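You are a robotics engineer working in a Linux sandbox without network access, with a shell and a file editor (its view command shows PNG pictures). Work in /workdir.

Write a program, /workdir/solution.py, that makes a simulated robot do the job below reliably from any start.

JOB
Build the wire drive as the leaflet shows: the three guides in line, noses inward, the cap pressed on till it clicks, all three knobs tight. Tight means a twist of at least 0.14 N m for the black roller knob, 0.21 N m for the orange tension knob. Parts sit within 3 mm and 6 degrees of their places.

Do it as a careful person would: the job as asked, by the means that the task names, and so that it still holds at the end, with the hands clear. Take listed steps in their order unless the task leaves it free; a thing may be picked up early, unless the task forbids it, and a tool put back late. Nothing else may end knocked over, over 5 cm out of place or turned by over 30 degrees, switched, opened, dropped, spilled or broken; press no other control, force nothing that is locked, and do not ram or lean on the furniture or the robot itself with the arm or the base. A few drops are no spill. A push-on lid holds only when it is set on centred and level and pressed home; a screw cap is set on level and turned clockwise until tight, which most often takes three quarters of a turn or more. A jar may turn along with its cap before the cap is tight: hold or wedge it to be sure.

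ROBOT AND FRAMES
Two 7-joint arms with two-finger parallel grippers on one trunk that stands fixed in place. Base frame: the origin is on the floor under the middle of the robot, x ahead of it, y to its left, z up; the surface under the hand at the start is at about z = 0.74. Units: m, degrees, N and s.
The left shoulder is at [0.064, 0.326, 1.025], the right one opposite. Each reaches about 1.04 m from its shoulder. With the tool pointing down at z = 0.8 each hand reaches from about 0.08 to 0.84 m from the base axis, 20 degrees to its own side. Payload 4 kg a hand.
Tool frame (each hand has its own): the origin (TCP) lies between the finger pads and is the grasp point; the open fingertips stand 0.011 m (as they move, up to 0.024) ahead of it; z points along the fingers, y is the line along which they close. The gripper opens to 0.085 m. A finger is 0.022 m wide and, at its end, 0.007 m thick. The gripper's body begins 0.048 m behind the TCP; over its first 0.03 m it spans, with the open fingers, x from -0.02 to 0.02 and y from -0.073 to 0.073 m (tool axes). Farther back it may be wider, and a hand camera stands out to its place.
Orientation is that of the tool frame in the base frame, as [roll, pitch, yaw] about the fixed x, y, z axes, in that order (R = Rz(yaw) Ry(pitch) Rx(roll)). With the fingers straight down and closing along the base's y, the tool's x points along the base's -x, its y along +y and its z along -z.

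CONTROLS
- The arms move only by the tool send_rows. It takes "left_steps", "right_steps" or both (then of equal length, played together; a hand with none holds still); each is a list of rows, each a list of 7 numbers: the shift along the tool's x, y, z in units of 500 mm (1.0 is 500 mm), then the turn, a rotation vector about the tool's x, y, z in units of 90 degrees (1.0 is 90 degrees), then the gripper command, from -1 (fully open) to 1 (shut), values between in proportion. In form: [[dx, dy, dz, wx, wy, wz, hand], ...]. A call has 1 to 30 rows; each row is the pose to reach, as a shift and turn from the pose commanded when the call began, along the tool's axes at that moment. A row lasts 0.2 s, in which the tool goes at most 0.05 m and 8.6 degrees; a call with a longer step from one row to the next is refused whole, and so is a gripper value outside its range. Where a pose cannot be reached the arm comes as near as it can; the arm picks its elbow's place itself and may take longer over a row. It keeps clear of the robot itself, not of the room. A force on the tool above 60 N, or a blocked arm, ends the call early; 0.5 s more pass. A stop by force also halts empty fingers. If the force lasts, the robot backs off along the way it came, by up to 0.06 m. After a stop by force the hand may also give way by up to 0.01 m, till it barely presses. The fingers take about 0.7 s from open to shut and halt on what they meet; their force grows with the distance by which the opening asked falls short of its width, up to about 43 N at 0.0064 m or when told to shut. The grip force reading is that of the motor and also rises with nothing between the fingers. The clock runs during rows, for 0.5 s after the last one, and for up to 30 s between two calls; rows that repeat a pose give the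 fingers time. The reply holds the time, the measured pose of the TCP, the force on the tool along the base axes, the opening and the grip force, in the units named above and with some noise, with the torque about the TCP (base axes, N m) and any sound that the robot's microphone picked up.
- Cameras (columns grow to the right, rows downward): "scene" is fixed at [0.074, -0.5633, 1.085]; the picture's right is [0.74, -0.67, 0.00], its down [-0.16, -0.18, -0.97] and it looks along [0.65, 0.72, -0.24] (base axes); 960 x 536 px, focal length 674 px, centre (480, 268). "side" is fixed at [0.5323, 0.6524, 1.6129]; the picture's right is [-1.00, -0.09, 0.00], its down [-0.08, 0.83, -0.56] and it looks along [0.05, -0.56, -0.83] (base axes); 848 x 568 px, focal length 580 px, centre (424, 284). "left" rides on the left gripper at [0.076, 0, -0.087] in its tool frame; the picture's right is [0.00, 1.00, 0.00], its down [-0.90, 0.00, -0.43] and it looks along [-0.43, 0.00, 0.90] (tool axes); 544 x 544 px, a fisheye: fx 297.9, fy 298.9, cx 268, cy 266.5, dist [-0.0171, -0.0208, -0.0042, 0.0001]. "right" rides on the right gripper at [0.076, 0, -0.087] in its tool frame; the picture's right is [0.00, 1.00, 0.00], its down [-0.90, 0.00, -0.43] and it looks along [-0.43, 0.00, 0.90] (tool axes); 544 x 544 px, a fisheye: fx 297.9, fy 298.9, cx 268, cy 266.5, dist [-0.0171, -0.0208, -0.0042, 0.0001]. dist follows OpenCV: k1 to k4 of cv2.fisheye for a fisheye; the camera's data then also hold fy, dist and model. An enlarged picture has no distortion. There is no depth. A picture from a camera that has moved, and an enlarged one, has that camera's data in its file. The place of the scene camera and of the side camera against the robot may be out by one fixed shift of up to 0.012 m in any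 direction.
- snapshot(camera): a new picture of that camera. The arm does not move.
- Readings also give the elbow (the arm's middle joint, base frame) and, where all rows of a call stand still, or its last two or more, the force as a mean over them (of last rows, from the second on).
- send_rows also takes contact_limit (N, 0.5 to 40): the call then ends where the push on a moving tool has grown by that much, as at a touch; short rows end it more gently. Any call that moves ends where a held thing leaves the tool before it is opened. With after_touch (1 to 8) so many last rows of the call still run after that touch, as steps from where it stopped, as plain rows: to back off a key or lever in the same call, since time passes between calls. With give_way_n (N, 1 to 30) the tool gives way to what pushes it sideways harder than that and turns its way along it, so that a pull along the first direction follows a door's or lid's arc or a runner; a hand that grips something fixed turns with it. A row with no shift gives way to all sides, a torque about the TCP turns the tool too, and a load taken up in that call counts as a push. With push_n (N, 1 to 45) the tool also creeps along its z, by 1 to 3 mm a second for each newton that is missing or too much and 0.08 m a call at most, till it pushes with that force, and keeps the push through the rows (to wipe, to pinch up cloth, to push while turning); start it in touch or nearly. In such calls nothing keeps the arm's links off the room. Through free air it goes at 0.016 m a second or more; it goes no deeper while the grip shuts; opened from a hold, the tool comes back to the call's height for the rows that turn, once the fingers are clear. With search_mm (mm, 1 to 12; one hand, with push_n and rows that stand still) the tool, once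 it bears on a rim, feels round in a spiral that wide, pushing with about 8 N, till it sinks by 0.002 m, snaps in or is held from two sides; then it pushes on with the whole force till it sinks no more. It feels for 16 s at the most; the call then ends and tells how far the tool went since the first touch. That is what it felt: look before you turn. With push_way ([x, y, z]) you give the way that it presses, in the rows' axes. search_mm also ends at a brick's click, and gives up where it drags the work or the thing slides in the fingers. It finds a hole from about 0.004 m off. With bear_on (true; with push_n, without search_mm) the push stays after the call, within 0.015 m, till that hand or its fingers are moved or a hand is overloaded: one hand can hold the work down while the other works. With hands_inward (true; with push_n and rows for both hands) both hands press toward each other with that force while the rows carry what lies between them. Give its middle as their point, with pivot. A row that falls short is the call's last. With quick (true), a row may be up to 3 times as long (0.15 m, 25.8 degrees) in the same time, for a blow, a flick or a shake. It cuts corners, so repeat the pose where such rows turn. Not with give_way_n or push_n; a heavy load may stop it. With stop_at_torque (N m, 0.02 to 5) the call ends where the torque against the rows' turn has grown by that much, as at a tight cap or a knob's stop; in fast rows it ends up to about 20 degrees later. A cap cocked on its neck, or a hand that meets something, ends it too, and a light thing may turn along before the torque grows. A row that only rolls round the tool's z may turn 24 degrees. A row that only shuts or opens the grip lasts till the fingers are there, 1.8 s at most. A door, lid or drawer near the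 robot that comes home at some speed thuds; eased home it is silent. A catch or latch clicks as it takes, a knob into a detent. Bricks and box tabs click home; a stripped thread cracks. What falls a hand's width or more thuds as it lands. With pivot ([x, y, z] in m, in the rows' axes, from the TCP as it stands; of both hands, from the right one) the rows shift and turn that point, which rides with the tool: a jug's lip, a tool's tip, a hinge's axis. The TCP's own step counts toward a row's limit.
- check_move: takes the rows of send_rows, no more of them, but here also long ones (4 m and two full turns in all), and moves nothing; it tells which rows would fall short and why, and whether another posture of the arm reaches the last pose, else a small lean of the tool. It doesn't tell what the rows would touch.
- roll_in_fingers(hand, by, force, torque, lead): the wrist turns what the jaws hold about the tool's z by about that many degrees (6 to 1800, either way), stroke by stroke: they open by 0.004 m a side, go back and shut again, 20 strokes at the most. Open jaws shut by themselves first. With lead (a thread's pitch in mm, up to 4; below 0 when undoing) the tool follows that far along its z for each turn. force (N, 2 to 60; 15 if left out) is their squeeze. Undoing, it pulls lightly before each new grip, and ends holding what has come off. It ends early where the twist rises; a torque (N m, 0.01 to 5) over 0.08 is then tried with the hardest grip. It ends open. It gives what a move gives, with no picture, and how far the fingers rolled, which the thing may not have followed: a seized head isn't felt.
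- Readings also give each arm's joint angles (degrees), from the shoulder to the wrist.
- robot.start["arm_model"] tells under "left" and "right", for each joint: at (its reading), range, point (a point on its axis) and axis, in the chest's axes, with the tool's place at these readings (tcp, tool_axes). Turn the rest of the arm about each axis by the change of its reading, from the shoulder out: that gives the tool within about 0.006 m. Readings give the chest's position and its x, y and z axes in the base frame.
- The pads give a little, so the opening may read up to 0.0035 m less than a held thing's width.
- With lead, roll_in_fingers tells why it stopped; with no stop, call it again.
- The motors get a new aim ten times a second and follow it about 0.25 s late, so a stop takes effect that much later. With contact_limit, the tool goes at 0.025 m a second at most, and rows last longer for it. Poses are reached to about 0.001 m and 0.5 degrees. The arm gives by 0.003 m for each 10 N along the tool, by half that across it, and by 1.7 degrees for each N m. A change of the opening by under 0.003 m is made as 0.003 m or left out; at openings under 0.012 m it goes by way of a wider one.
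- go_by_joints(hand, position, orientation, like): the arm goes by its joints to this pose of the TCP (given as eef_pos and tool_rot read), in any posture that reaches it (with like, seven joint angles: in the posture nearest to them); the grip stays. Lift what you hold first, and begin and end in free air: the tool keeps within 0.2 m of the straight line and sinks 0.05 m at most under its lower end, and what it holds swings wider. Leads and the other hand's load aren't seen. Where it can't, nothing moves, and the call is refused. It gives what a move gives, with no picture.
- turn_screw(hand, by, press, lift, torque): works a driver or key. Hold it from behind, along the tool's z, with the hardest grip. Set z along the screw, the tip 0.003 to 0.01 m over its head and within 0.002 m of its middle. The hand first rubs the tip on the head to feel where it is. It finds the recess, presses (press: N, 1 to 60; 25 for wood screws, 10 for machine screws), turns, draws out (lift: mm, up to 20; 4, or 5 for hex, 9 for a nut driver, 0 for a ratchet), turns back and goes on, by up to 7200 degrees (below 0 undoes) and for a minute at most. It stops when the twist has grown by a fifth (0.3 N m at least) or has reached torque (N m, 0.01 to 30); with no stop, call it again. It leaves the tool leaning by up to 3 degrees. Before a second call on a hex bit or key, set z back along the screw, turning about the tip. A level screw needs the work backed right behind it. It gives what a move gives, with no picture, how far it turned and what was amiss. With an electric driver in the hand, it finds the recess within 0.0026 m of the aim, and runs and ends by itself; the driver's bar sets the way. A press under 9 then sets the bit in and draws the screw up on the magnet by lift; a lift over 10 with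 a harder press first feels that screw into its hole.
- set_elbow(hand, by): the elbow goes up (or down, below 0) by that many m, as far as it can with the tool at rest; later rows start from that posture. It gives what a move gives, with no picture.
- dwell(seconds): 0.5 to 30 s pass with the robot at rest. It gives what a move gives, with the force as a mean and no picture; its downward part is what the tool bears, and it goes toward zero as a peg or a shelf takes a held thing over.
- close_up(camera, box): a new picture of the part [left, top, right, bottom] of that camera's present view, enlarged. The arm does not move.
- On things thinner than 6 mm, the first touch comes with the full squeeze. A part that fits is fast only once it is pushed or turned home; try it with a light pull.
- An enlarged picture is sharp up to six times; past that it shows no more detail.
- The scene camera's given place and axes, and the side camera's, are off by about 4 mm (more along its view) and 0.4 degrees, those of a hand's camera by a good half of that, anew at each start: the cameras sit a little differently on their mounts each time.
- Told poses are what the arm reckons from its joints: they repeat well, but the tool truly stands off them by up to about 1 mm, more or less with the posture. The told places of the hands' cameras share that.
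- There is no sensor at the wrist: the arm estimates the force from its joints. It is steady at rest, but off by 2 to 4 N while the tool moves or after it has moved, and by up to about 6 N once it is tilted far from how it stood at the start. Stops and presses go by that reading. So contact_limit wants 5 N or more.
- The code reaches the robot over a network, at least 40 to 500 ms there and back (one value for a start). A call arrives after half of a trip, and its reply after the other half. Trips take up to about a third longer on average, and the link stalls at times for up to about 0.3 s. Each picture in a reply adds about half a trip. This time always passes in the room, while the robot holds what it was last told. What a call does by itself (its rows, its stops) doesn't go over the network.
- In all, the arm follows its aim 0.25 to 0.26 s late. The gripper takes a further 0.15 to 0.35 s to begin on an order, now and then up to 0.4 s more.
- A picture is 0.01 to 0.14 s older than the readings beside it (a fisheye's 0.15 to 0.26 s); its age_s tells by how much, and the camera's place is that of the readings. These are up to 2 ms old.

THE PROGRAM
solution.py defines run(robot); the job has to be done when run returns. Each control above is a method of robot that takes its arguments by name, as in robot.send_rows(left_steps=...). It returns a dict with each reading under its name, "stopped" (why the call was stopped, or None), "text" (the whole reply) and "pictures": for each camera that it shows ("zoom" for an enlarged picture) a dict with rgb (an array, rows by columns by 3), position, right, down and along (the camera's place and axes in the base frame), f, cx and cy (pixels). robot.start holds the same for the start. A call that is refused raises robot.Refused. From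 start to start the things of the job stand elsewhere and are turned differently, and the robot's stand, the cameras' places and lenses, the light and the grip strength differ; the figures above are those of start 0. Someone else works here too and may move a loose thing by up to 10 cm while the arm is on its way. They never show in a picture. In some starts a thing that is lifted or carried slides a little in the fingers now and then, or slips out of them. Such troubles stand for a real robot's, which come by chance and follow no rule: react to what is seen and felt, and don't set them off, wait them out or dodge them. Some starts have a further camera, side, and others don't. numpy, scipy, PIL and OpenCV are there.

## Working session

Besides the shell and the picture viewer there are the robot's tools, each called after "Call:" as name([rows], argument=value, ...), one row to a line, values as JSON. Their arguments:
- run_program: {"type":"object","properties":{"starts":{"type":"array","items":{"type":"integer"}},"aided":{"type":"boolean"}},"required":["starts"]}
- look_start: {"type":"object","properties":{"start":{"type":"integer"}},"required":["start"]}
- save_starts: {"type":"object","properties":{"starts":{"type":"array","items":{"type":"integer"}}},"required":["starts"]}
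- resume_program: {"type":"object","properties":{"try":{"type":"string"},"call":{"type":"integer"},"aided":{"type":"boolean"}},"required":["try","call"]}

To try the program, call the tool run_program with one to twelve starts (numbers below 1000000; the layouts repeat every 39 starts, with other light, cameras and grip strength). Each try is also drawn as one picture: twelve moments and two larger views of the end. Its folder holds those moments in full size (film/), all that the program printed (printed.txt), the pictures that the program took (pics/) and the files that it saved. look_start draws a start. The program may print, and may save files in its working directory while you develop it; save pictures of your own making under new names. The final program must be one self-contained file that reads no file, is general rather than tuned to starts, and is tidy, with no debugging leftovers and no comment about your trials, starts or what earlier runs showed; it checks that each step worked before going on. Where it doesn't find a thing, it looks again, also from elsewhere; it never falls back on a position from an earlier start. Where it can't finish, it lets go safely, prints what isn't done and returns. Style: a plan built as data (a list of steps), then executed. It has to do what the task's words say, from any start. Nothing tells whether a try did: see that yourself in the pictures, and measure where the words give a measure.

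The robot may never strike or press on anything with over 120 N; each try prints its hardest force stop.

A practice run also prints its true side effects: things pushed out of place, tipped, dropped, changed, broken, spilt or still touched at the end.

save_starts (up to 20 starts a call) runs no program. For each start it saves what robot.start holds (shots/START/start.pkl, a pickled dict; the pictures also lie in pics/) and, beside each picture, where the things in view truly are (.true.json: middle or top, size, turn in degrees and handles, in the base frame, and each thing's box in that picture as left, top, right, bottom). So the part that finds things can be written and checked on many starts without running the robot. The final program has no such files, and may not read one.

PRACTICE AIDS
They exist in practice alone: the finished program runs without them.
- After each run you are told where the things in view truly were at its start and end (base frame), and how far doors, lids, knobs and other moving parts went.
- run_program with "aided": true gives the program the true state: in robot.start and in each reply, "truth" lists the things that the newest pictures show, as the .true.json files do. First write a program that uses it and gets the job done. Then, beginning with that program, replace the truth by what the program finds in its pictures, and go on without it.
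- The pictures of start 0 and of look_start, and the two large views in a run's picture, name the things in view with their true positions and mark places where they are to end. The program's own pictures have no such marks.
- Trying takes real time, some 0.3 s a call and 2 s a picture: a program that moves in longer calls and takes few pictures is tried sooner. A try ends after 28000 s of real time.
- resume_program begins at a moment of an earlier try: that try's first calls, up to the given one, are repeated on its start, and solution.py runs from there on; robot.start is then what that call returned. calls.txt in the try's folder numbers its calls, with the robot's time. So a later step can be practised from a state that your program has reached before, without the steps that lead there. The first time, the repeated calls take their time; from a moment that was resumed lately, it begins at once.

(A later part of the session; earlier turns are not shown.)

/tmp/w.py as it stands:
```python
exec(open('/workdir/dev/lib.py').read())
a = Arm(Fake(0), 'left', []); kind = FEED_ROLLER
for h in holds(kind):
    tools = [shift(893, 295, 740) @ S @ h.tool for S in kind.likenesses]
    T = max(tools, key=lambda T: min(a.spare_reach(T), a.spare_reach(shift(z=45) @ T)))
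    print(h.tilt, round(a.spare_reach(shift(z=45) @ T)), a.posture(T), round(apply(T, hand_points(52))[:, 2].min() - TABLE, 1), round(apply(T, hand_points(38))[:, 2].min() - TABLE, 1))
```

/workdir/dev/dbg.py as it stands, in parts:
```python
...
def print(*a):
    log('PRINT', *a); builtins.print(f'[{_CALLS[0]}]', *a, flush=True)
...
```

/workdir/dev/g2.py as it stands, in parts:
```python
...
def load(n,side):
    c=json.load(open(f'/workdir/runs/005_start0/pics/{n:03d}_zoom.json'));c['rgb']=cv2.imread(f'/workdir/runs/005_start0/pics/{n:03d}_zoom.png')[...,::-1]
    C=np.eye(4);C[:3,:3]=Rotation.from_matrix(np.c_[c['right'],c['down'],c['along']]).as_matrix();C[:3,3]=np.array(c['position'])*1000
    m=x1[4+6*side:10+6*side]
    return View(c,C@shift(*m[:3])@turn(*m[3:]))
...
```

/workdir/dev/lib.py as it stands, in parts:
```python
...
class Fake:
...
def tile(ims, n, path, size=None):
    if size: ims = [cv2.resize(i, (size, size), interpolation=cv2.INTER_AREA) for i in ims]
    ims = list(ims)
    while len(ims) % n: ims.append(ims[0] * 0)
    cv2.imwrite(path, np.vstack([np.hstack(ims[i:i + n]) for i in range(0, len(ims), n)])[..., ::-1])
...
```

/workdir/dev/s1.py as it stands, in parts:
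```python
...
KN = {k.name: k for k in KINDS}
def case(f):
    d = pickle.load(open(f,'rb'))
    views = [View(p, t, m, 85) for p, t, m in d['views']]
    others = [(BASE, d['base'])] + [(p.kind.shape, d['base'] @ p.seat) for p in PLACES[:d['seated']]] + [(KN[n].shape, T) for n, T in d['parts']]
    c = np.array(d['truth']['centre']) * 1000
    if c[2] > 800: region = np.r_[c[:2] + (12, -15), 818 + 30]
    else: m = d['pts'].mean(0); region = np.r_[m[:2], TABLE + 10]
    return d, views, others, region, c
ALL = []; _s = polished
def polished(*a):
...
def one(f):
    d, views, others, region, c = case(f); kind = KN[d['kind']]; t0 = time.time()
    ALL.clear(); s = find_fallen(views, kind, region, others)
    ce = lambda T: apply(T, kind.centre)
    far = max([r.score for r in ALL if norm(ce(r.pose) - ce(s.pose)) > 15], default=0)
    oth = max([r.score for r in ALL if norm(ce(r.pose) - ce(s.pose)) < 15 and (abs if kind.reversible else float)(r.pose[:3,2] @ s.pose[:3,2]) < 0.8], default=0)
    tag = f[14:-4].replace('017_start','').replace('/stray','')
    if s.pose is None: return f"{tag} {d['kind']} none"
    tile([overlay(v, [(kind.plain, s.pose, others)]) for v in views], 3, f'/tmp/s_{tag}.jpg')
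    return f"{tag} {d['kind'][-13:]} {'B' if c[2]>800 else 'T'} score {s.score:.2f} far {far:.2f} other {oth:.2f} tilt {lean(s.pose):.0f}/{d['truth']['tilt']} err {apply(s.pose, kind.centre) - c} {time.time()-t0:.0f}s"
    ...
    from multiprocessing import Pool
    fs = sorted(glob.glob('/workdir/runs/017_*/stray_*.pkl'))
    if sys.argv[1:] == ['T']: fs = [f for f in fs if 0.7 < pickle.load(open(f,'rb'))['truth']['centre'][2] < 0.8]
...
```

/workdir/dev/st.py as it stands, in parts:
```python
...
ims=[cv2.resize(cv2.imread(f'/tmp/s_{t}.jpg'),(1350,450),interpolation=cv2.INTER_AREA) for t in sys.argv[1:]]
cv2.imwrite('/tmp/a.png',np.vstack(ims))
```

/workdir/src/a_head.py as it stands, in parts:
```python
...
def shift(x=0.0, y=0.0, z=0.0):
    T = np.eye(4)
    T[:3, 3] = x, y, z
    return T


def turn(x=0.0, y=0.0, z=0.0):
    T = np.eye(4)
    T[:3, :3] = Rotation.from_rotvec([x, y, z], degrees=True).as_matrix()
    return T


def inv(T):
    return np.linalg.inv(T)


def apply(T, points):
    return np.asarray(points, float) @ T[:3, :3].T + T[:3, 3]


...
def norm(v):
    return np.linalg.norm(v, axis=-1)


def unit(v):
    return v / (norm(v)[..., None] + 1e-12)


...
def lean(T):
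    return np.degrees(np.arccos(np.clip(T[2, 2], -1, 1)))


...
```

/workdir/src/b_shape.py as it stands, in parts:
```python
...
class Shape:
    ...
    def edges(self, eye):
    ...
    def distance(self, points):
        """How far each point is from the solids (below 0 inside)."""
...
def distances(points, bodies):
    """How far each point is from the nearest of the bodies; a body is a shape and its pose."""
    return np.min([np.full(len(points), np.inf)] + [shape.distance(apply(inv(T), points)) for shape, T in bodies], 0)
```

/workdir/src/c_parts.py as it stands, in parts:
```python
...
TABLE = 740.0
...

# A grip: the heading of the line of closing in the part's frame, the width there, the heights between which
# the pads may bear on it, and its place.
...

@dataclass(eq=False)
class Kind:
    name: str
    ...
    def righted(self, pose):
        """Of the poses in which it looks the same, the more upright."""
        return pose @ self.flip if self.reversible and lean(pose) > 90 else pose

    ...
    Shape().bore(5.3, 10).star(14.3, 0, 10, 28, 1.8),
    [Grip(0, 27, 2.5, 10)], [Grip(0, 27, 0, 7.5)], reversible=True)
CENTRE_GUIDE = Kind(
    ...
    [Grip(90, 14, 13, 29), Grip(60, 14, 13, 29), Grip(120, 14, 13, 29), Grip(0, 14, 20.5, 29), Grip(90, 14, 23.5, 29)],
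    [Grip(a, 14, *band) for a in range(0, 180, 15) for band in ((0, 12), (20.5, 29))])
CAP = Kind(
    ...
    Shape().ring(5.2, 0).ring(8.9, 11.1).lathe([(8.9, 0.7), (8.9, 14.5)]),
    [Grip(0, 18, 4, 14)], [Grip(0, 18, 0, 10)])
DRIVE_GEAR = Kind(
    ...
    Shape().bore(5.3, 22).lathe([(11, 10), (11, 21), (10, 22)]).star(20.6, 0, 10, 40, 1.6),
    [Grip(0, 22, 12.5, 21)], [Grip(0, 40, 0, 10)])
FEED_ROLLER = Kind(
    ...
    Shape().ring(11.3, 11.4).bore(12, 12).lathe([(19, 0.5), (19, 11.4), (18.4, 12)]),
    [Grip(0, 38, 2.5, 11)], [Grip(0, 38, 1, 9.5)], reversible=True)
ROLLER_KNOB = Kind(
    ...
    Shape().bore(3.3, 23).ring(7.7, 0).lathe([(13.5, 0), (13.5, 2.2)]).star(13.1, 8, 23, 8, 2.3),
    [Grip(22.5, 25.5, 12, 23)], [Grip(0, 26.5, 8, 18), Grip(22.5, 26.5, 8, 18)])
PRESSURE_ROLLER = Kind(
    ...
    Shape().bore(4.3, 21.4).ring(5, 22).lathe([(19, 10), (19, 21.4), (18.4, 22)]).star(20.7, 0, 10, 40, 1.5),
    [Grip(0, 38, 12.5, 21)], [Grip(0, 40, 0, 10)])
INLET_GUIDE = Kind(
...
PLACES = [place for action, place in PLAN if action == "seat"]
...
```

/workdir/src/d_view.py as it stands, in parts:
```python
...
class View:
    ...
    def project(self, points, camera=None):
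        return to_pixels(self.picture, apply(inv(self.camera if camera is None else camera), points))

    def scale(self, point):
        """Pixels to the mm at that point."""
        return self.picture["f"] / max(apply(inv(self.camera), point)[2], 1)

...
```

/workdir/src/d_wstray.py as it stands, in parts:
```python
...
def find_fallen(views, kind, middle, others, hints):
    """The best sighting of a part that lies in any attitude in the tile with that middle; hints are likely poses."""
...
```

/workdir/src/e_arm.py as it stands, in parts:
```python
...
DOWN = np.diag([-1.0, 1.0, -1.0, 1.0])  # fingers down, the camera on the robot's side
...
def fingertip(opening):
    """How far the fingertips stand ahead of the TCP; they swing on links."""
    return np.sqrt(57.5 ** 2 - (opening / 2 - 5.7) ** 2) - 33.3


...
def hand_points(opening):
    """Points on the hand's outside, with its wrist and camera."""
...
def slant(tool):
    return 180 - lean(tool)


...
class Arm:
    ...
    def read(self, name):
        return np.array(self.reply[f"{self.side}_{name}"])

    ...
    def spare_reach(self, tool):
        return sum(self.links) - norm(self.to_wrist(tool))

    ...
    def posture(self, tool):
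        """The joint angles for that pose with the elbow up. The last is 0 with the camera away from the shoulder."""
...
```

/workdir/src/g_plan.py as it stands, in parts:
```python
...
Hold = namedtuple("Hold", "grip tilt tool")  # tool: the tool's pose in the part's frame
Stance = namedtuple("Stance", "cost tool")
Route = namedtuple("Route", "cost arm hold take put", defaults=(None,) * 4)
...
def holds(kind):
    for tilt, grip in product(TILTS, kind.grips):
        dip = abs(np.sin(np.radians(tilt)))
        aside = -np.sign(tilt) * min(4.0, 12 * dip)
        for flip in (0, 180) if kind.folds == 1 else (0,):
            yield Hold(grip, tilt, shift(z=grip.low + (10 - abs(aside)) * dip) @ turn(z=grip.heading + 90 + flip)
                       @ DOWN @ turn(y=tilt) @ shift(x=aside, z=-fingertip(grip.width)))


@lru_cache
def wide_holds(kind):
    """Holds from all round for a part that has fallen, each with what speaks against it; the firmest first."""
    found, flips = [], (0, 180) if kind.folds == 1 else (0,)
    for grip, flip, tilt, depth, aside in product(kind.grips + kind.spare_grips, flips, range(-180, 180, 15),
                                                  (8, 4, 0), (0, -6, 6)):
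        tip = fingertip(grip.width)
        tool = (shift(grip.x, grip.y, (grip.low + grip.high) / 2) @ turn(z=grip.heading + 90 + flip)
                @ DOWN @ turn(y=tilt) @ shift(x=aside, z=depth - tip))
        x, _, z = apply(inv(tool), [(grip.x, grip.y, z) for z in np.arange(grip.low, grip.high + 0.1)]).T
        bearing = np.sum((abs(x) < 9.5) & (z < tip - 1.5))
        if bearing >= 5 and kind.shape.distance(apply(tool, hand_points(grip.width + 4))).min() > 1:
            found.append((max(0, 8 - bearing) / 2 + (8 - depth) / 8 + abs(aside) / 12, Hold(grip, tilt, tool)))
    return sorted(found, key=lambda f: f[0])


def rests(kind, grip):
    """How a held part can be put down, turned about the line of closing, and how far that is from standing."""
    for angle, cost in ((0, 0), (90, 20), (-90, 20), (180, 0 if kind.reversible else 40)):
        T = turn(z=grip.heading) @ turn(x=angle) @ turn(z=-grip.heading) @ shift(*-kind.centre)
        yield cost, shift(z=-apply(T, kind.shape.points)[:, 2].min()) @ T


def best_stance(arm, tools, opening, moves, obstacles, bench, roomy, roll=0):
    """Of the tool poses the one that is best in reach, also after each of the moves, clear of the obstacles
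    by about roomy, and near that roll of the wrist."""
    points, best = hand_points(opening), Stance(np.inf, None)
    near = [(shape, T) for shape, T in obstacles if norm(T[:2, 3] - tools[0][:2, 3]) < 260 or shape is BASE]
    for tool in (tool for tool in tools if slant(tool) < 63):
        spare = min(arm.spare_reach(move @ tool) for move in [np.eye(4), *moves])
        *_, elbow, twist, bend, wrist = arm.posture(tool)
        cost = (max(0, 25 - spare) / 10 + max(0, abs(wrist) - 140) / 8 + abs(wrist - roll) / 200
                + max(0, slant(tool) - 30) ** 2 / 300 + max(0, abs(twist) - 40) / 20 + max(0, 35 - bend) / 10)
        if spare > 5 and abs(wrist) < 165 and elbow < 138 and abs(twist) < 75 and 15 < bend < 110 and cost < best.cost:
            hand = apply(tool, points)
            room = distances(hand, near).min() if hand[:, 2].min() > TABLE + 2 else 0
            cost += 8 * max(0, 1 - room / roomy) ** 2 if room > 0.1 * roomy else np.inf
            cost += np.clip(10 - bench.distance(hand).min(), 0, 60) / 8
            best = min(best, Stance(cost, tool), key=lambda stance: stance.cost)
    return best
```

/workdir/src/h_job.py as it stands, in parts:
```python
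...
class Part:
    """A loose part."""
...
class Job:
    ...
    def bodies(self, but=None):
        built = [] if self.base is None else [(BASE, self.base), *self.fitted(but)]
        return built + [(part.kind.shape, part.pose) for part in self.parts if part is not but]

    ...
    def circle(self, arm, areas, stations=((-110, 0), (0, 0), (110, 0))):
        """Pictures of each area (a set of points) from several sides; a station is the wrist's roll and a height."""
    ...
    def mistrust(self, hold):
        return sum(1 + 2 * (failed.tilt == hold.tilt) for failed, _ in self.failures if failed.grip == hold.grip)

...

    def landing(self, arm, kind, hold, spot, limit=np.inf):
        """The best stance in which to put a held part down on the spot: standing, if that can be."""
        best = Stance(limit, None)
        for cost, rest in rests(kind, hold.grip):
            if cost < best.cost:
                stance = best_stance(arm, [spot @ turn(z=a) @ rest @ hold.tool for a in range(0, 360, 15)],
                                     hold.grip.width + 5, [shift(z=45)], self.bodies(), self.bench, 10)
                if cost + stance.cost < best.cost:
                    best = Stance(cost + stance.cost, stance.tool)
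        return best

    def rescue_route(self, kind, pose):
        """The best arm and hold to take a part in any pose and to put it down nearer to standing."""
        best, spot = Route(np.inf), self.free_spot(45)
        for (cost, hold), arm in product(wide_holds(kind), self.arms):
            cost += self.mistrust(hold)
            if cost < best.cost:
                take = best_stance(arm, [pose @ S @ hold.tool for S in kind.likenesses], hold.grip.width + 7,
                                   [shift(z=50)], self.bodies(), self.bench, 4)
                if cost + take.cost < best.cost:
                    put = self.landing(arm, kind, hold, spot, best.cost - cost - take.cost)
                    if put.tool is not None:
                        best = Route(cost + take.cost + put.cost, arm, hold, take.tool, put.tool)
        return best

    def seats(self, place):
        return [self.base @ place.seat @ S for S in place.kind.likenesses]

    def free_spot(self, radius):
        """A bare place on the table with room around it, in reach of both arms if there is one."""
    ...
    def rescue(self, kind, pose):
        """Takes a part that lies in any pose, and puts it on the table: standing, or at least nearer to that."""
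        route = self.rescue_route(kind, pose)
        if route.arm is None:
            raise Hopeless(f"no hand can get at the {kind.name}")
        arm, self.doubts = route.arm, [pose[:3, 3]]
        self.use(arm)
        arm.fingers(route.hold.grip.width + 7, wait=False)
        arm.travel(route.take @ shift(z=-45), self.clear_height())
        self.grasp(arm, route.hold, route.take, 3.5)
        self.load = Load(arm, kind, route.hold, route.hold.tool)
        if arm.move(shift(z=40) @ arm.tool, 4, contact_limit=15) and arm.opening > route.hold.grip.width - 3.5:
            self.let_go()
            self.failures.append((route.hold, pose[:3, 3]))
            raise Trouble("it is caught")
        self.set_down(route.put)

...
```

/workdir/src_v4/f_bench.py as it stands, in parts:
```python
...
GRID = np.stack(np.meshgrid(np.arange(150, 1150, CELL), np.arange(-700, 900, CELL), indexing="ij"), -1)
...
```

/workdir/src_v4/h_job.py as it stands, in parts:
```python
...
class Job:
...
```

```bash
cd /workdir && sed -i 's/aside = -np.sign(tilt) \* min(4.0, 12 \* dip)/aside = np.sign(tilt) * min(4.0, 12 * dip)/' src/g_plan.py && python3 /tmp/w.py | tail -6; export OMP_NUM_THREADS=1 OPENBLAS_NUM_THREADS=1; python3 dev/t5.py 0 13
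cat > dev/s2.py <<'E'
exec(open('/workdir/dev/s1.py').read().split("ALL = []")[0])
def one(f):
    d, views, others, region, c = case(f); kind = KN[d['kind']]
    tag = f[14:-4].replace('017_start','').replace('/stray','')
    cache = f'/tmp/pose_{tag}.pkl'
    if not os.path.exists(cache): pickle.dump(tuple(find_fallen(views, kind, region, others, [])), open(cache, 'wb'))
    score, pose = pickle.load(open(cache, 'rb'))
    if norm(apply(pose, kind.centre) - c) > 12: return tag + ' unseen'
    job = Job(Fake(int(tag.split('_')[0]))); job.base = d['base']; job.seated = PLACES[:d['seated']]
    job.parts = [Part(KN[n], T) for n, T in d['parts']]
    job.bench.room += 100; job.bench.bare = (GRID[..., 0] > 430) & (GRID[..., 0] < 900) & (abs(GRID[..., 1]) < 450)
    pose = kind.righted(pose); out = f"{tag} {kind.name[-12:]} {'B' if c[2] > 800 else 'T'}"
    for i in range(3):
        t0 = time.time(); r = job.rescue_route(kind, pose)
        if r.arm is None: return out + f' lean {lean(pose):.0f} NO ROUTE {time.time() - t0:.0f}s'
        out += f' | lean {lean(pose):.0f} cost {r.cost:.1f} grip {r.hold.grip.heading},{r.hold.grip.low} slants {slant(r.take):.0f}>{slant(r.put):.0f} {time.time() - t0:.0f}s'
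        pose = kind.righted(r.put @ inv(r.hold.tool))
        if lean(pose) < 5: break
    return out
from multiprocessing import Pool
fs = sorted(glob.glob('/workdir/runs/017_*/stray_*.pkl'))
if len(sys.argv) > 1: fs = [f for f in fs if f[14:-4].replace('017_start','').replace('/stray','') in sys.argv[1:]]
for r in Pool(2).imap(one, fs): print(r, flush=True)
E
timeout 500 python3 dev/s2.py
```

```text
-15 -20 [  -2.67   86.87    0.      0.      0.71   78.15 -177.27] 4.3 2.2
15 -20 [-2.67 86.87  0.    0.    0.71 78.15  2.73] 4.3 2.2
-20 7 [  -2.77   78.96    0.     19.71    1.08   61.36 -176.88] 4.2 2.2
20 7 [-2.77 78.96  0.   19.71  1.08 61.36  3.12] 4.2 2.2
-30 62 [  -2.99   68.51    0.     48.7     2.75   32.85 -175.1 ] 3.9 2.0
30 62 [-2.99 68.51  0.   48.7   2.75 32.85  4.9 ] 3.9 2.0
0 16 [' feed roller [893. 295.] route 10.5 put 1.7/0 take 6.8/20', 'tension knob [ 521. -233.] route 16.7 put 16.7/10 take 0.1/0', 'screw 16.7 (10, 18) [-55, 80]']
13 16 ['ssure roller [ 788. -160.] route 7.9 put 0.5/0 take 6.6/5']
0_00 brass pinion B | lean 3 cost 3.7 grip 0,2.5 slants 3>0 11s
0_01 centre guide B | lean 90 cost 11.0 grip 90,13 slants 30>60 7s
0_02 ow shaft cap T | lean 88 cost 20.7 grip 0,0 slants 2>0 1s | lean 90 cost 20.5 grip 0,0 slants 15>15 1s | lean 90 cost 20.5 grip 0,0 slants 15>15 1s
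0_03 k drive gear T | lean 6 cost 1.0 grip 0,12.5 slants 6>0 1s
1_00 unseen
1_01 k drive gear B lean 90 NO ROUTE 5s
1_02  feed roller B | lean 42 cost 4.5 grip 0,2.5 slants 42>0 13s
1_03  feed roller T | lean 19 cost 1.7 grip 0,2.5 slants 4>15 2s
12_01 ssure roller B | lean 85 cost 3.0 grip 0,12.5 slants 40>45 11s
12_02  inlet guide T | lean 90 cost 21.8 grip 0,0 slants 15>15 1s | lean 90 cost 4.9 grip 0,0 slants 45>45 0s
12_03 outlet guide T | lean 90 cost 21.2 grip 0,0 slants 15>15 1s | lean 90 cost 3.4 grip 0,22.5 slants 45>45 0s
15_00  inlet guide T | lean 71 cost 9.9 grip 0,22.5 slants 11>60 0s
15_01 outlet guide B | lean 88 cost 9.3 grip 0,22.5 slants 43>45 1s
15_02 ssure bridge T | lean 165 cost 40.7 grip 90,0 slants 15>0 1s | lean 180 cost 23.1 grip 90,0 slants 45>45 3s | lean 90 cost 20.0 grip 90,0 slants 30>30 1s
15_03 unseen
16_01 tension knob B | lean 3 cost 0.1 grip 18,18 slants 3>0 2s
19_00 centre guide T lean 91 NO ROUTE 1s
19_01 unseen
19_02 k drive gear B | lean 129 cost 25.1 grip 0,0 slants 27>45 6s | lean 90 cost 20.1 grip 0,0 slants 31>30 2s | lean 90 cost 20.0 grip 0,0 slants 30>30 2s
19_03 k drive gear T | lean 0 cost 1.0 grip 0,12.5 slants 0>0 1s
19_04  feed roller T | lean 90 cost 20.0 grip 0,1 slants 0>0 3s | lean 90 cost 20.0 grip 0,2.5 slants 30>30 3s | lean 90 cost 20.0 grip 0,2.5 slants 30>30 3s
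19_05  feed roller T | lean 3 cost 1.0 grip 0,2.5 slants 3>0 1s
19_06  roller knob T | lean 1 cost 0.0 grip 22.5,12 slants 30>30 1s
19_07  roller knob T | lean 0 cost 0.0 grip 22.5,12 slants 30>30 0s
19_08 ssure roller T | lean 180 cost 22.5 grip 0,0 slants 45>45 3s | lean 90 cost 5.3 grip 0,12.5 slants 51>45 3s
19_09 ssure roller T | lean 1 cost 0.6 grip 0,12.5 slants 30>30 1s
2_00  feed roller B | lean 1 cost 2.0 grip 0,2.5 slants 1>0 16s
2_01  feed roller B lean 22 NO ROUTE 15s
2_02  roller knob B lean 165 NO ROUTE 6s
2_03  roller knob T | lean 179 cost 25.0 grip 0,8 slants 30>60 1s | lean 90 cost 20.1 grip 0,8 slants 15>15 1s | lean 90 cost 2.9 grip 0,8 slants 45>45 1s
2_04 ssure roller T | lean 5 cost 0.0 grip 0,12.5 slants 15>15 1s
6_00 unseen
6_01 unseen
6_02 ssure roller B | lean 23 cost 0.2 grip 0,12.5 slants 8>15 2s
```

```bash
cd /workdir && cat > /tmp/c.py <<'E'
exec(open('/workdir/dev/s1.py').read().split("ALL = []")[0])
ims=[]
for tag in ('1_01','19_00','2_01','2_02'):
    n,k = tag.split('_')
    d, views, others, region, c = case(f'/workdir/runs/017_start{n}/stray_{k}.pkl'); kind=KN[d['kind']]
    score, pose = pickle.load(open(f'/tmp/pose_{tag}.pkl','rb'))
    res=[]
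    near=[(s,T) for s,T in others if norm(T[:2,3]-c[:2])<150]
    for cost,h in wide_holds(kind)[::1 + len(wide_holds(kind))//1500]:
        for S in kind.likenesses:
            T = pose@S@h.tool
            if slant(T)<63:
                p=apply(T,hand_points(h.grip.width+7)); p = p[p[:,2] < c[2]+70]
                res.append((min(distances(p,near).min(), p[:,2].min()-TABLE-2), slant(T), h.grip[:4], h.tilt))
    res.sort(key=lambda r:-r[0]); print(tag, c, [(round(r[0],1), round(r[1]), r[2], r[3]) for r in res[:3]])
    for v in views:
        u = v.project(c); sc = v.scale(c)
        M = np.array([[3/sc,0,0],[0,3/sc,0]]); M[:,2] = 150 - M[0,0]*u
        im = cv2.warpAffine(v.picture['rgb'], M, (300,300), flags=cv2.INTER_CUBIC)
        for p in v.edges(kind.shape,pose,others)[1][::2]: cv2.circle(im, tuple(np.int32(M[0,0]*p+M[:,2])), 1, (255,0,255), -1)
        ims.append(im)
tile(ims,6,'/tmp/a.png')
E
python3 /tmp/c.py
```

```text
1_01 [610.  64. 838.] [(np.float64(-0.2), 29, (0, 40, 0, 10), -105), (np.float64(-0.2), 29, (0, 40, 0, 10), 105), (np.float64(-0.4), 29, (0, 40, 0, 10), -105)]
19_00 [844. 173. 747.] [(np.float64(-0.9), 59, (30, 14, 0, 12), 150), (np.float64(-1.0), 61, (30, 14, 0, 12), -30), (np.float64(-1.3), 5, (30, 14, 20.5, 29), 90)]
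2_01 [593.  90. 829.] [(np.float64(-0.3), 34, (0, 38, 2.5, 11), -15), (np.float64(-0.3), 34, (0, 38, 2.5, 11), 15), (np.float64(-0.8), 46, (0, 38, 2.5, 11), -60)]
2_02 [599. 139. 834.] [(np.float64(0.1), 2, (0, 26.5, 8, 18), -165), (np.float64(0.1), 2, (0, 26.5, 8, 18), 165), (np.float64(-0.3), 15, (0, 26.5, 8, 18), -180)]
```

View /tmp/a.png

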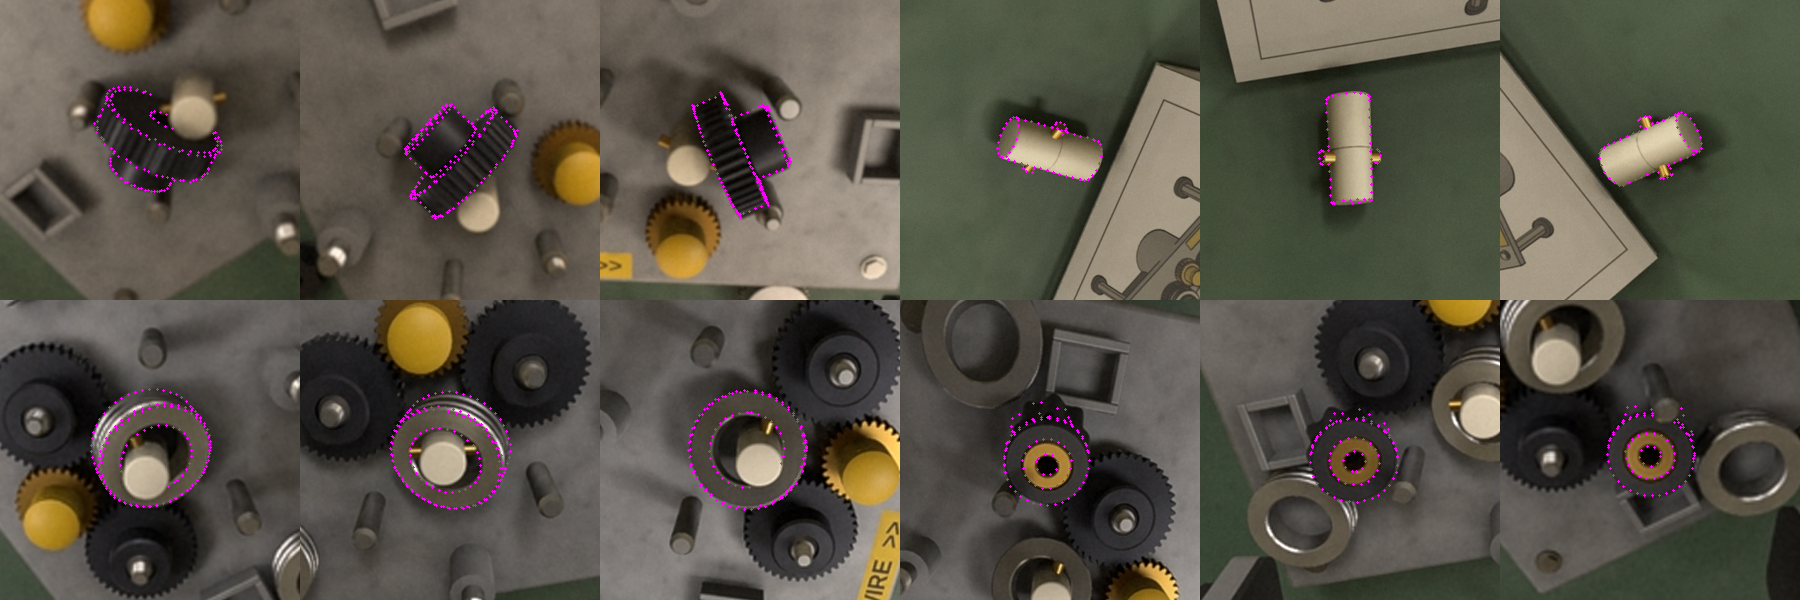

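```bash
cd /workdir && cat > dev/ed.py <<'E'
def edit(p, *pairs):
    p='/workdir/src/'+p; s=open(p).read()
    for a,b in pairs:
        assert s.count(a)==1, (p, a, s.count(a))
        s=s.replace(a,b)
    open(p,'w').write(s)
def between(p, a, b, new):
    p='/workdir/src/'+p; s=open(p).read()
    i=s.index(a); j=s.index(b, i) if b else len(s)
    open(p,'w').write(s[:i]+new+s[j:])
E
python3 - <<'E'
exec(open('/workdir/dev/ed.py').read())
between('c_parts.py', '# A grip:', '@dataclass(eq=False)\nclass Kind', '''@dataclass(frozen=True)
class Grip:
    """Where the pads may bear on a part."""
    heading: float  # of the line of closing, in the part's frame
    width: float
    low: float  # the strip on which they bear reaches from this height
    high: float  # to this one
    x: float = 0.0
    y: float = 0.0
    axial: bool = False  # the line of closing is the part's axis instead, and the strip runs outward

    @property
    def frame(self):
        """The frame with y along the line of closing and z along the strip."""
        return shift(z=self.width / 2) @ turn(x=90) if self.axial else shift(self.x, self.y) @ turn(z=self.heading + 90)


def pinch(thickness, inner, outer):
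    return Grip(0, thickness, inner, outer, axial=True)


''')
edit('c_parts.py',
('[Grip(0, 27, 0, 7.5)]','[Grip(0, 27, 0, 7.5), pinch(10, 6, 14)]'),
('[Grip(0, 18, 0, 10)]','[Grip(0, 18, 0, 10)]'),
('[Grip(0, 22, 12.5, 21)], [Grip(0, 40, 0, 10)]','[Grip(0, 22, 12.5, 21)], [Grip(0, 40, 0, 10), pinch(10, 12, 20)]'),
('[Grip(0, 38, 1, 9.5)]','[Grip(0, 38, 1, 9.5), pinch(12, 12, 19)]'),
('[Grip(0, 26.5, 8, 18), Grip(22.5, 26.5, 8, 18)]','[Grip(0, 26.5, 8, 18), Grip(22.5, 26.5, 8, 18), Grip(0, 27, 0, 11)]'),
('[Grip(0, 38, 12.5, 21)], [Grip(0, 40, 0, 10)]','[Grip(0, 38, 12.5, 21)], [Grip(0, 40, 0, 10), pinch(22, 8, 19)]'),
('for band in ((0, 12), (20.5, 29))])','for band in ((0, 12), (20.5, 29))] + [pinch(29.5, -6, 6)])'))
between('g_plan.py', '@lru_cache\ndef wide_holds', 'def best_stance', '''@lru_cache
def wide_holds(kind):
    """Holds from all round for a part that has fallen, each with what speaks against it; the firmest first."""
    found, flips = [], (0, 180) if kind.folds == 1 else (0,)
    for grip, flip, tilt, depth, aside in product(kind.grips + kind.spare_grips, flips, range(-180, 180, 15),
                                                  (8, 4, 1), (0, -6, 6, -9, 9)):
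        tip, strip = fingertip(grip.width), np.arange(grip.low, grip.high + 0.1)
        tool = shift(z=strip.mean()) @ turn(z=flip) @ DOWN @ turn(y=tilt) @ shift(x=aside, z=depth - tip)
        x, _, z = apply(inv(tool), strip[:, None] * (0, 0, 1)).T
        bearing, tool = np.sum((abs(x) < 9.5) & (z < tip - 1.5)), grip.frame @ tool
        if bearing >= 4 and kind.shape.distance(apply(tool, hand_points(grip.width + 4))).min() > 1:
            found.append((max(0, 8 - bearing) + (8 - depth) / 8 + (aside / 7) ** 2, Hold(grip, tilt, tool)))
    return sorted(found, key=lambda f: f[0])


def rests(kind, grip):
    """The steady ways to put a held part down, each with how far that is from standing."""
    for angle, cost in ((0, 0), (90, 20), (-90, 20), (180, 0 if kind.reversible else 40)):
        T = turn(z=grip.heading) @ turn(x=angle) @ turn(z=-grip.heading) @ shift(*-kind.centre)
        height = -apply(T, kind.shape.points)[:, 2].min()
        if height < 22:
            yield cost, shift(z=height) @ T


''')
edit('g_plan.py', ('''shift(z=grip.low + (10 - abs(aside)) * dip) @ turn(z=grip.heading + 90 + flip)''','''grip.frame @ shift(z=grip.low + (10 - abs(aside)) * dip) @ turn(z=flip)'''))
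between('h_job.py', '    def landing', '    def seats', '''    def landing(self, arm, kind, hold, spot, limit=np.inf):
        """The best stance in which to put a held part down on the spot: standing if that can be, else with its
        axis across the arm, as the hand leans most freely sideways."""
        best, outward = Stance(limit, None), unit(spot[:2, 3] - arm.shoulder[:2])
        for cost, rest in rests(kind, hold.grip):
            if cost < best.cost:
                poses = [spot @ turn(z=a) @ rest for a in range(0, 360, 15)]
                stance = best_stance(arm, [T @ hold.tool for T in poses if abs(T[:2, 2] @ outward) < 0.3],
                                     hold.grip.width + 5, [shift(z=45)], self.bodies(), self.bench, 10)
                if cost + stance.cost < best.cost:
                    best = Stance(cost + stance.cost, stance.tool)
        return best

    def rescue_route(self, kind, pose, play):
        """The best arm and hold to take a part in any pose, with the fingers that much wider than it, and to put
        it down nearer to standing."""
        best, spot, obstacles = Route(np.inf), self.free_spot(45), self.bodies()
        for (cost, hold), arm in product(wide_holds(kind), self.arms):
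            cost += self.mistrust(hold)
            if cost + 20 * hold.grip.axial < best.cost:
                take = best_stance(arm, [pose @ S @ hold.tool for S in kind.likenesses], hold.grip.width + play,
                                   [shift(z=50)], obstacles, self.bench, play / 2)
                if cost + take.cost < best.cost:
                    put = self.landing(arm, kind, hold, spot, best.cost - cost - take.cost)
                    if put.tool is not None:
                        best = Route(cost + take.cost + put.cost, arm, hold, take.tool, put.tool)
        return best

''')
edit('h_job.py', ('''        route = self.rescue_route(kind, pose)
        if route.arm is None:
            raise Hopeless''','''        for play in (8, 3):
            route = self.rescue_route(kind, pose, play)
            if route.arm is not None:
                break
        else:
            raise Hopeless'''), ('route.hold.grip.width + 7, wait','route.hold.grip.width + play, wait'))
s=open('/workdir/dev/s2.py').read()
s=s.replace("r = job.rescue_route(kind, pose)\n","r = job.rescue_route(kind, pose, 8)\n        if r.arm is None: r = job.rescue_route(kind, pose, 3); out += ' tight'\n").replace("grip {r.hold.grip.heading},","grip {'ax' if r.hold.grip.axial else r.hold.grip.heading},")
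open('/workdir/dev/s2.py','w').write(s)
E
export OMP_NUM_THREADS=1 OPENBLAS_NUM_THREADS=1; timeout 570 python3 dev/s2.py 0_01 0_02 1_01 12_02 12_03 15_00 15_02 19_00 19_02 19_04 19_08 2_01 2_02 2_03
```

```text
0_01 centre guide B | lean 90 cost 9.5 grip 90,20.5 slants 45>45 13s
0_02 ow shaft cap T | lean 88 cost 21.0 grip 0,0 slants 2>0 2s | lean 90 cost 20.8 grip 0,4 slants 15>15 3s | lean 90 cost 20.9 grip 0,0 slants 15>15 3s
1_01 k drive gear B | lean 90 cost 22.6 grip ax,12 slants 38>0 10s | lean 90 cost 10.2 grip 0,12.5 slants 31>60 3s
12_02  inlet guide T | lean 90 cost 8.2 grip 0,0 slants 45>45 1s
12_03 outlet guide T | lean 90 cost 15.2 grip 0,22.5 slants 45>45 1s
15_00  inlet guide T | lean 71 cost 10.2 grip 0,22.5 slants 11>60 1s
15_02 ssure bridge T | lean 165 cost 41.5 grip 90,0 slants 15>0 3s | lean 180 cost 24.7 grip 0,0 slants 30>60 5s | lean 90 cost 11.5 grip 0,0 slants 45>45 3s
19_00 centre guide T tight lean 91 NO ROUTE 6s
19_02 k drive gear B | lean 129 cost 25.6 grip 0,0 slants 27>45 14s | lean 90 cost 9.1 grip 0,0 slants 45>45 4s
19_04  feed roller T | lean 90 cost 8.4 grip 0,1 slants 45>45 6s
19_08 ssure roller T | lean 180 cost 22.5 grip 0,0 slants 45>45 6s | lean 90 cost 2.7 grip 0,12.5 slants 46>45 3s
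2_01  feed roller B | lean 22 cost 10.5 grip 0,2.5 slants 34>15 34s
2_02  roller knob B | lean 165 cost 28.3 grip 0,0 slants 30>45 18s | lean 90 cost 20.3 grip 0,8 slants 15>15 3s | lean 90 cost 4.2 grip 0,8 slants 45>45 2s
2_03  roller knob T | lean 179 cost 23.0 grip 0,0 slants 45>45 6s | lean 90 cost 20.3 grip 0,8 slants 15>15 3s | lean 90 cost 4.2 grip 0,8 slants 45>45 2s
```

```bash
cd /workdir && python3 - <<'E'
exec(open('/workdir/dev/ed.py').read())
edit('h_job.py', ('''            if cost < best.cost:
                poses = [spot @ turn(z=a) @ rest for a in range(0, 360, 15)]
''','''            drop = max(0.0, 2.5 - apply(rest @ hold.tool, hand_points(hold.grip.width))[:, 2].min())
            cost += drop
            if cost < best.cost and drop < 7:
                poses = [spot @ turn(z=a) @ shift(z=drop) @ rest for a in range(0, 360, 15)]
'''))
E
cat > /tmp/c.py <<'E'
exec(open('/workdir/dev/s1.py').read().split("ALL = []")[0])
tag='19_00'; n,k = tag.split('_')
d, views, others, region, c = case(f'/workdir/runs/017_start{n}/stray_{k}.pkl'); kind=KN[d['kind']]
score, pose = pickle.load(open(f'/tmp/pose_{tag}.pkl','rb'))
print(pose, [(n, T[:2,3]) for n, T in d['parts'] if norm(T[:2,3]-c[:2])<90], apply(inv(d['base']), c))
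E
python3 /tmp/c.py;  export OMP_NUM_THREADS=1 OPENBLAS_NUM_THREADS=1; timeout 570 python3 dev/s2.py 0_02 2_03 12_03
```

```text
[[ -0.11  -0.07  -0.99 858.23]
 [ -0.9   -0.42   0.13 171.28]
 [ -0.42   0.91  -0.02 747.01]
 [  0.     0.     0.     1.  ]] [] [219.88  24.4  -71.08]
0_02 ow shaft cap T | lean 88 cost 14.9 grip 0,4 slants 28>60 2s
12_03 outlet guide T | lean 90 cost 15.2 grip 0,22.5 slants 45>45 1s
2_03  roller knob T | lean 179 cost 23.0 grip 0,0 slants 45>45 7s | lean 90 cost 20.3 grip 0,8 slants 15>15 2s | lean 90 cost 4.3 grip 0,8 slants 45>45 2s
```

```bash
cd /workdir && cat >> /tmp/c.py <<'E'
arm = Arm(Fake(19), 'left', []); job = Job(Fake(19)); job.base = d['base']; job.bench.room += 100
job.bench.bare = (GRID[..., 0] > 430) & (GRID[..., 0] < 900) & (abs(GRID[..., 1]) < 450)
spot = job.free_spot(45); print(spot[:3,3]); k=0
for cost,h in wide_holds(kind):
    for S in kind.likenesses:
        T = pose@S@h.tool
        low = apply(T,hand_points(h.grip.width+3))[:,2].min()-TABLE
        if slant(T)<63 and low > 2 and k < 25:
            k+=1; print(h.grip.heading, h.grip.low, h.grip.axial, h.tilt, round(slant(T)), round(low,1), round(arm.spare_reach(shift(z=50)@T)), arm.posture(T).round(), job.landing(arm, kind, h, spot).cost)
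E
python3 /tmp/c.py | tail -26
```

```text
[440.   0. 740.]
0 -6 True -150 5 2.0 -62 [-10.  86.   0.   0.  -5.  92. -87.] inf
0 -6 True 30 5 2.0 -62 [-10.  86.   0.   0.  -5.  92. -87.] inf
0 -6 True -15 40 2.1 -99 [-25.  91.   0.   0.  39. 100. -74.] 20.014856889157084
0 -6 True 165 40 2.1 -99 [-25.  91.   0.   0.  39. 100. -74.] 20.014856889157084
0 -6 True -165 10 3.6 -69 [-15.  86.   0.   0.  10.  94. -82.] inf
0 -6 True -150 5 4.5 -62 [ -9.  86.   0.   0.  -5.  92. -88.] inf
0 -6 True 15 10 3.6 -69 [-15.  86.   0.   0.  10.  94. -82.] inf
0 -6 True 30 5 4.5 -62 [ -9.  86.   0.   0.  -5.  92. -88.] inf
0 -6 True -150 5 2.3 -62 [-10.  86.   0.   0.  -5.  92. -87.] inf
0 -6 True -135 20 2.0 -61 [ -4.  88.   0.   0. -20.  92. -93.] inf
0 -6 True -105 50 2.3 -80 [   6.   94.    0.    0.  -49.   97. -103.] inf
0 -6 True 30 5 2.3 -62 [-10.  86.   0.   0.  -5.  92. -87.] inf
0 -6 True 45 20 2.0 -61 [ -4.  88.   0.   0. -20.  92. -93.] inf
0 -6 True 75 50 2.3 -80 [   6.   94.    0.    0.  -49.   97. -103.] inf
0 -6 True -180 25 3.4 -82 [-21.  88.   0.   0.  25.  96. -78.] 20.02056547654124
0 -6 True -165 10 4.6 -69 [-15.  86.   0.   0.  10.  94. -83.] inf
0 -6 True -165 10 2.6 -70 [-16.  87.   0.   0.  10.  94. -82.] inf
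0 -6 True -150 5 4.0 -62 [ -9.  86.   0.   0.  -5.  92. -88.] inf
0 -6 True -150 5 5.0 -62 [-10.  86.   0.   0.  -5.  92. -87.] inf
0 -6 True -135 20 3.8 -62 [ -3.  87.   0.   0. -20.  93. -93.] inf
0 -6 True -15 40 2.4 -100 [-26.  91.   0.   0.  38. 100. -74.] 20.014839872316337
0 -6 True 0 25 3.4 -82 [-21.  88.   0.   0.  25.  96. -78.] 20.02056547654124
0 -6 True 15 10 4.6 -69 [-15.  86.   0.   0.  10.  94. -83.] inf
0 -6 True 15 10 2.6 -70 [-16.  87.   0.   0.  10.  94. -82.] inf
0 -6 True 30 5 4.0 -62 [ -9.  86.   0.   0.  -5.  92. -88.] inf
```

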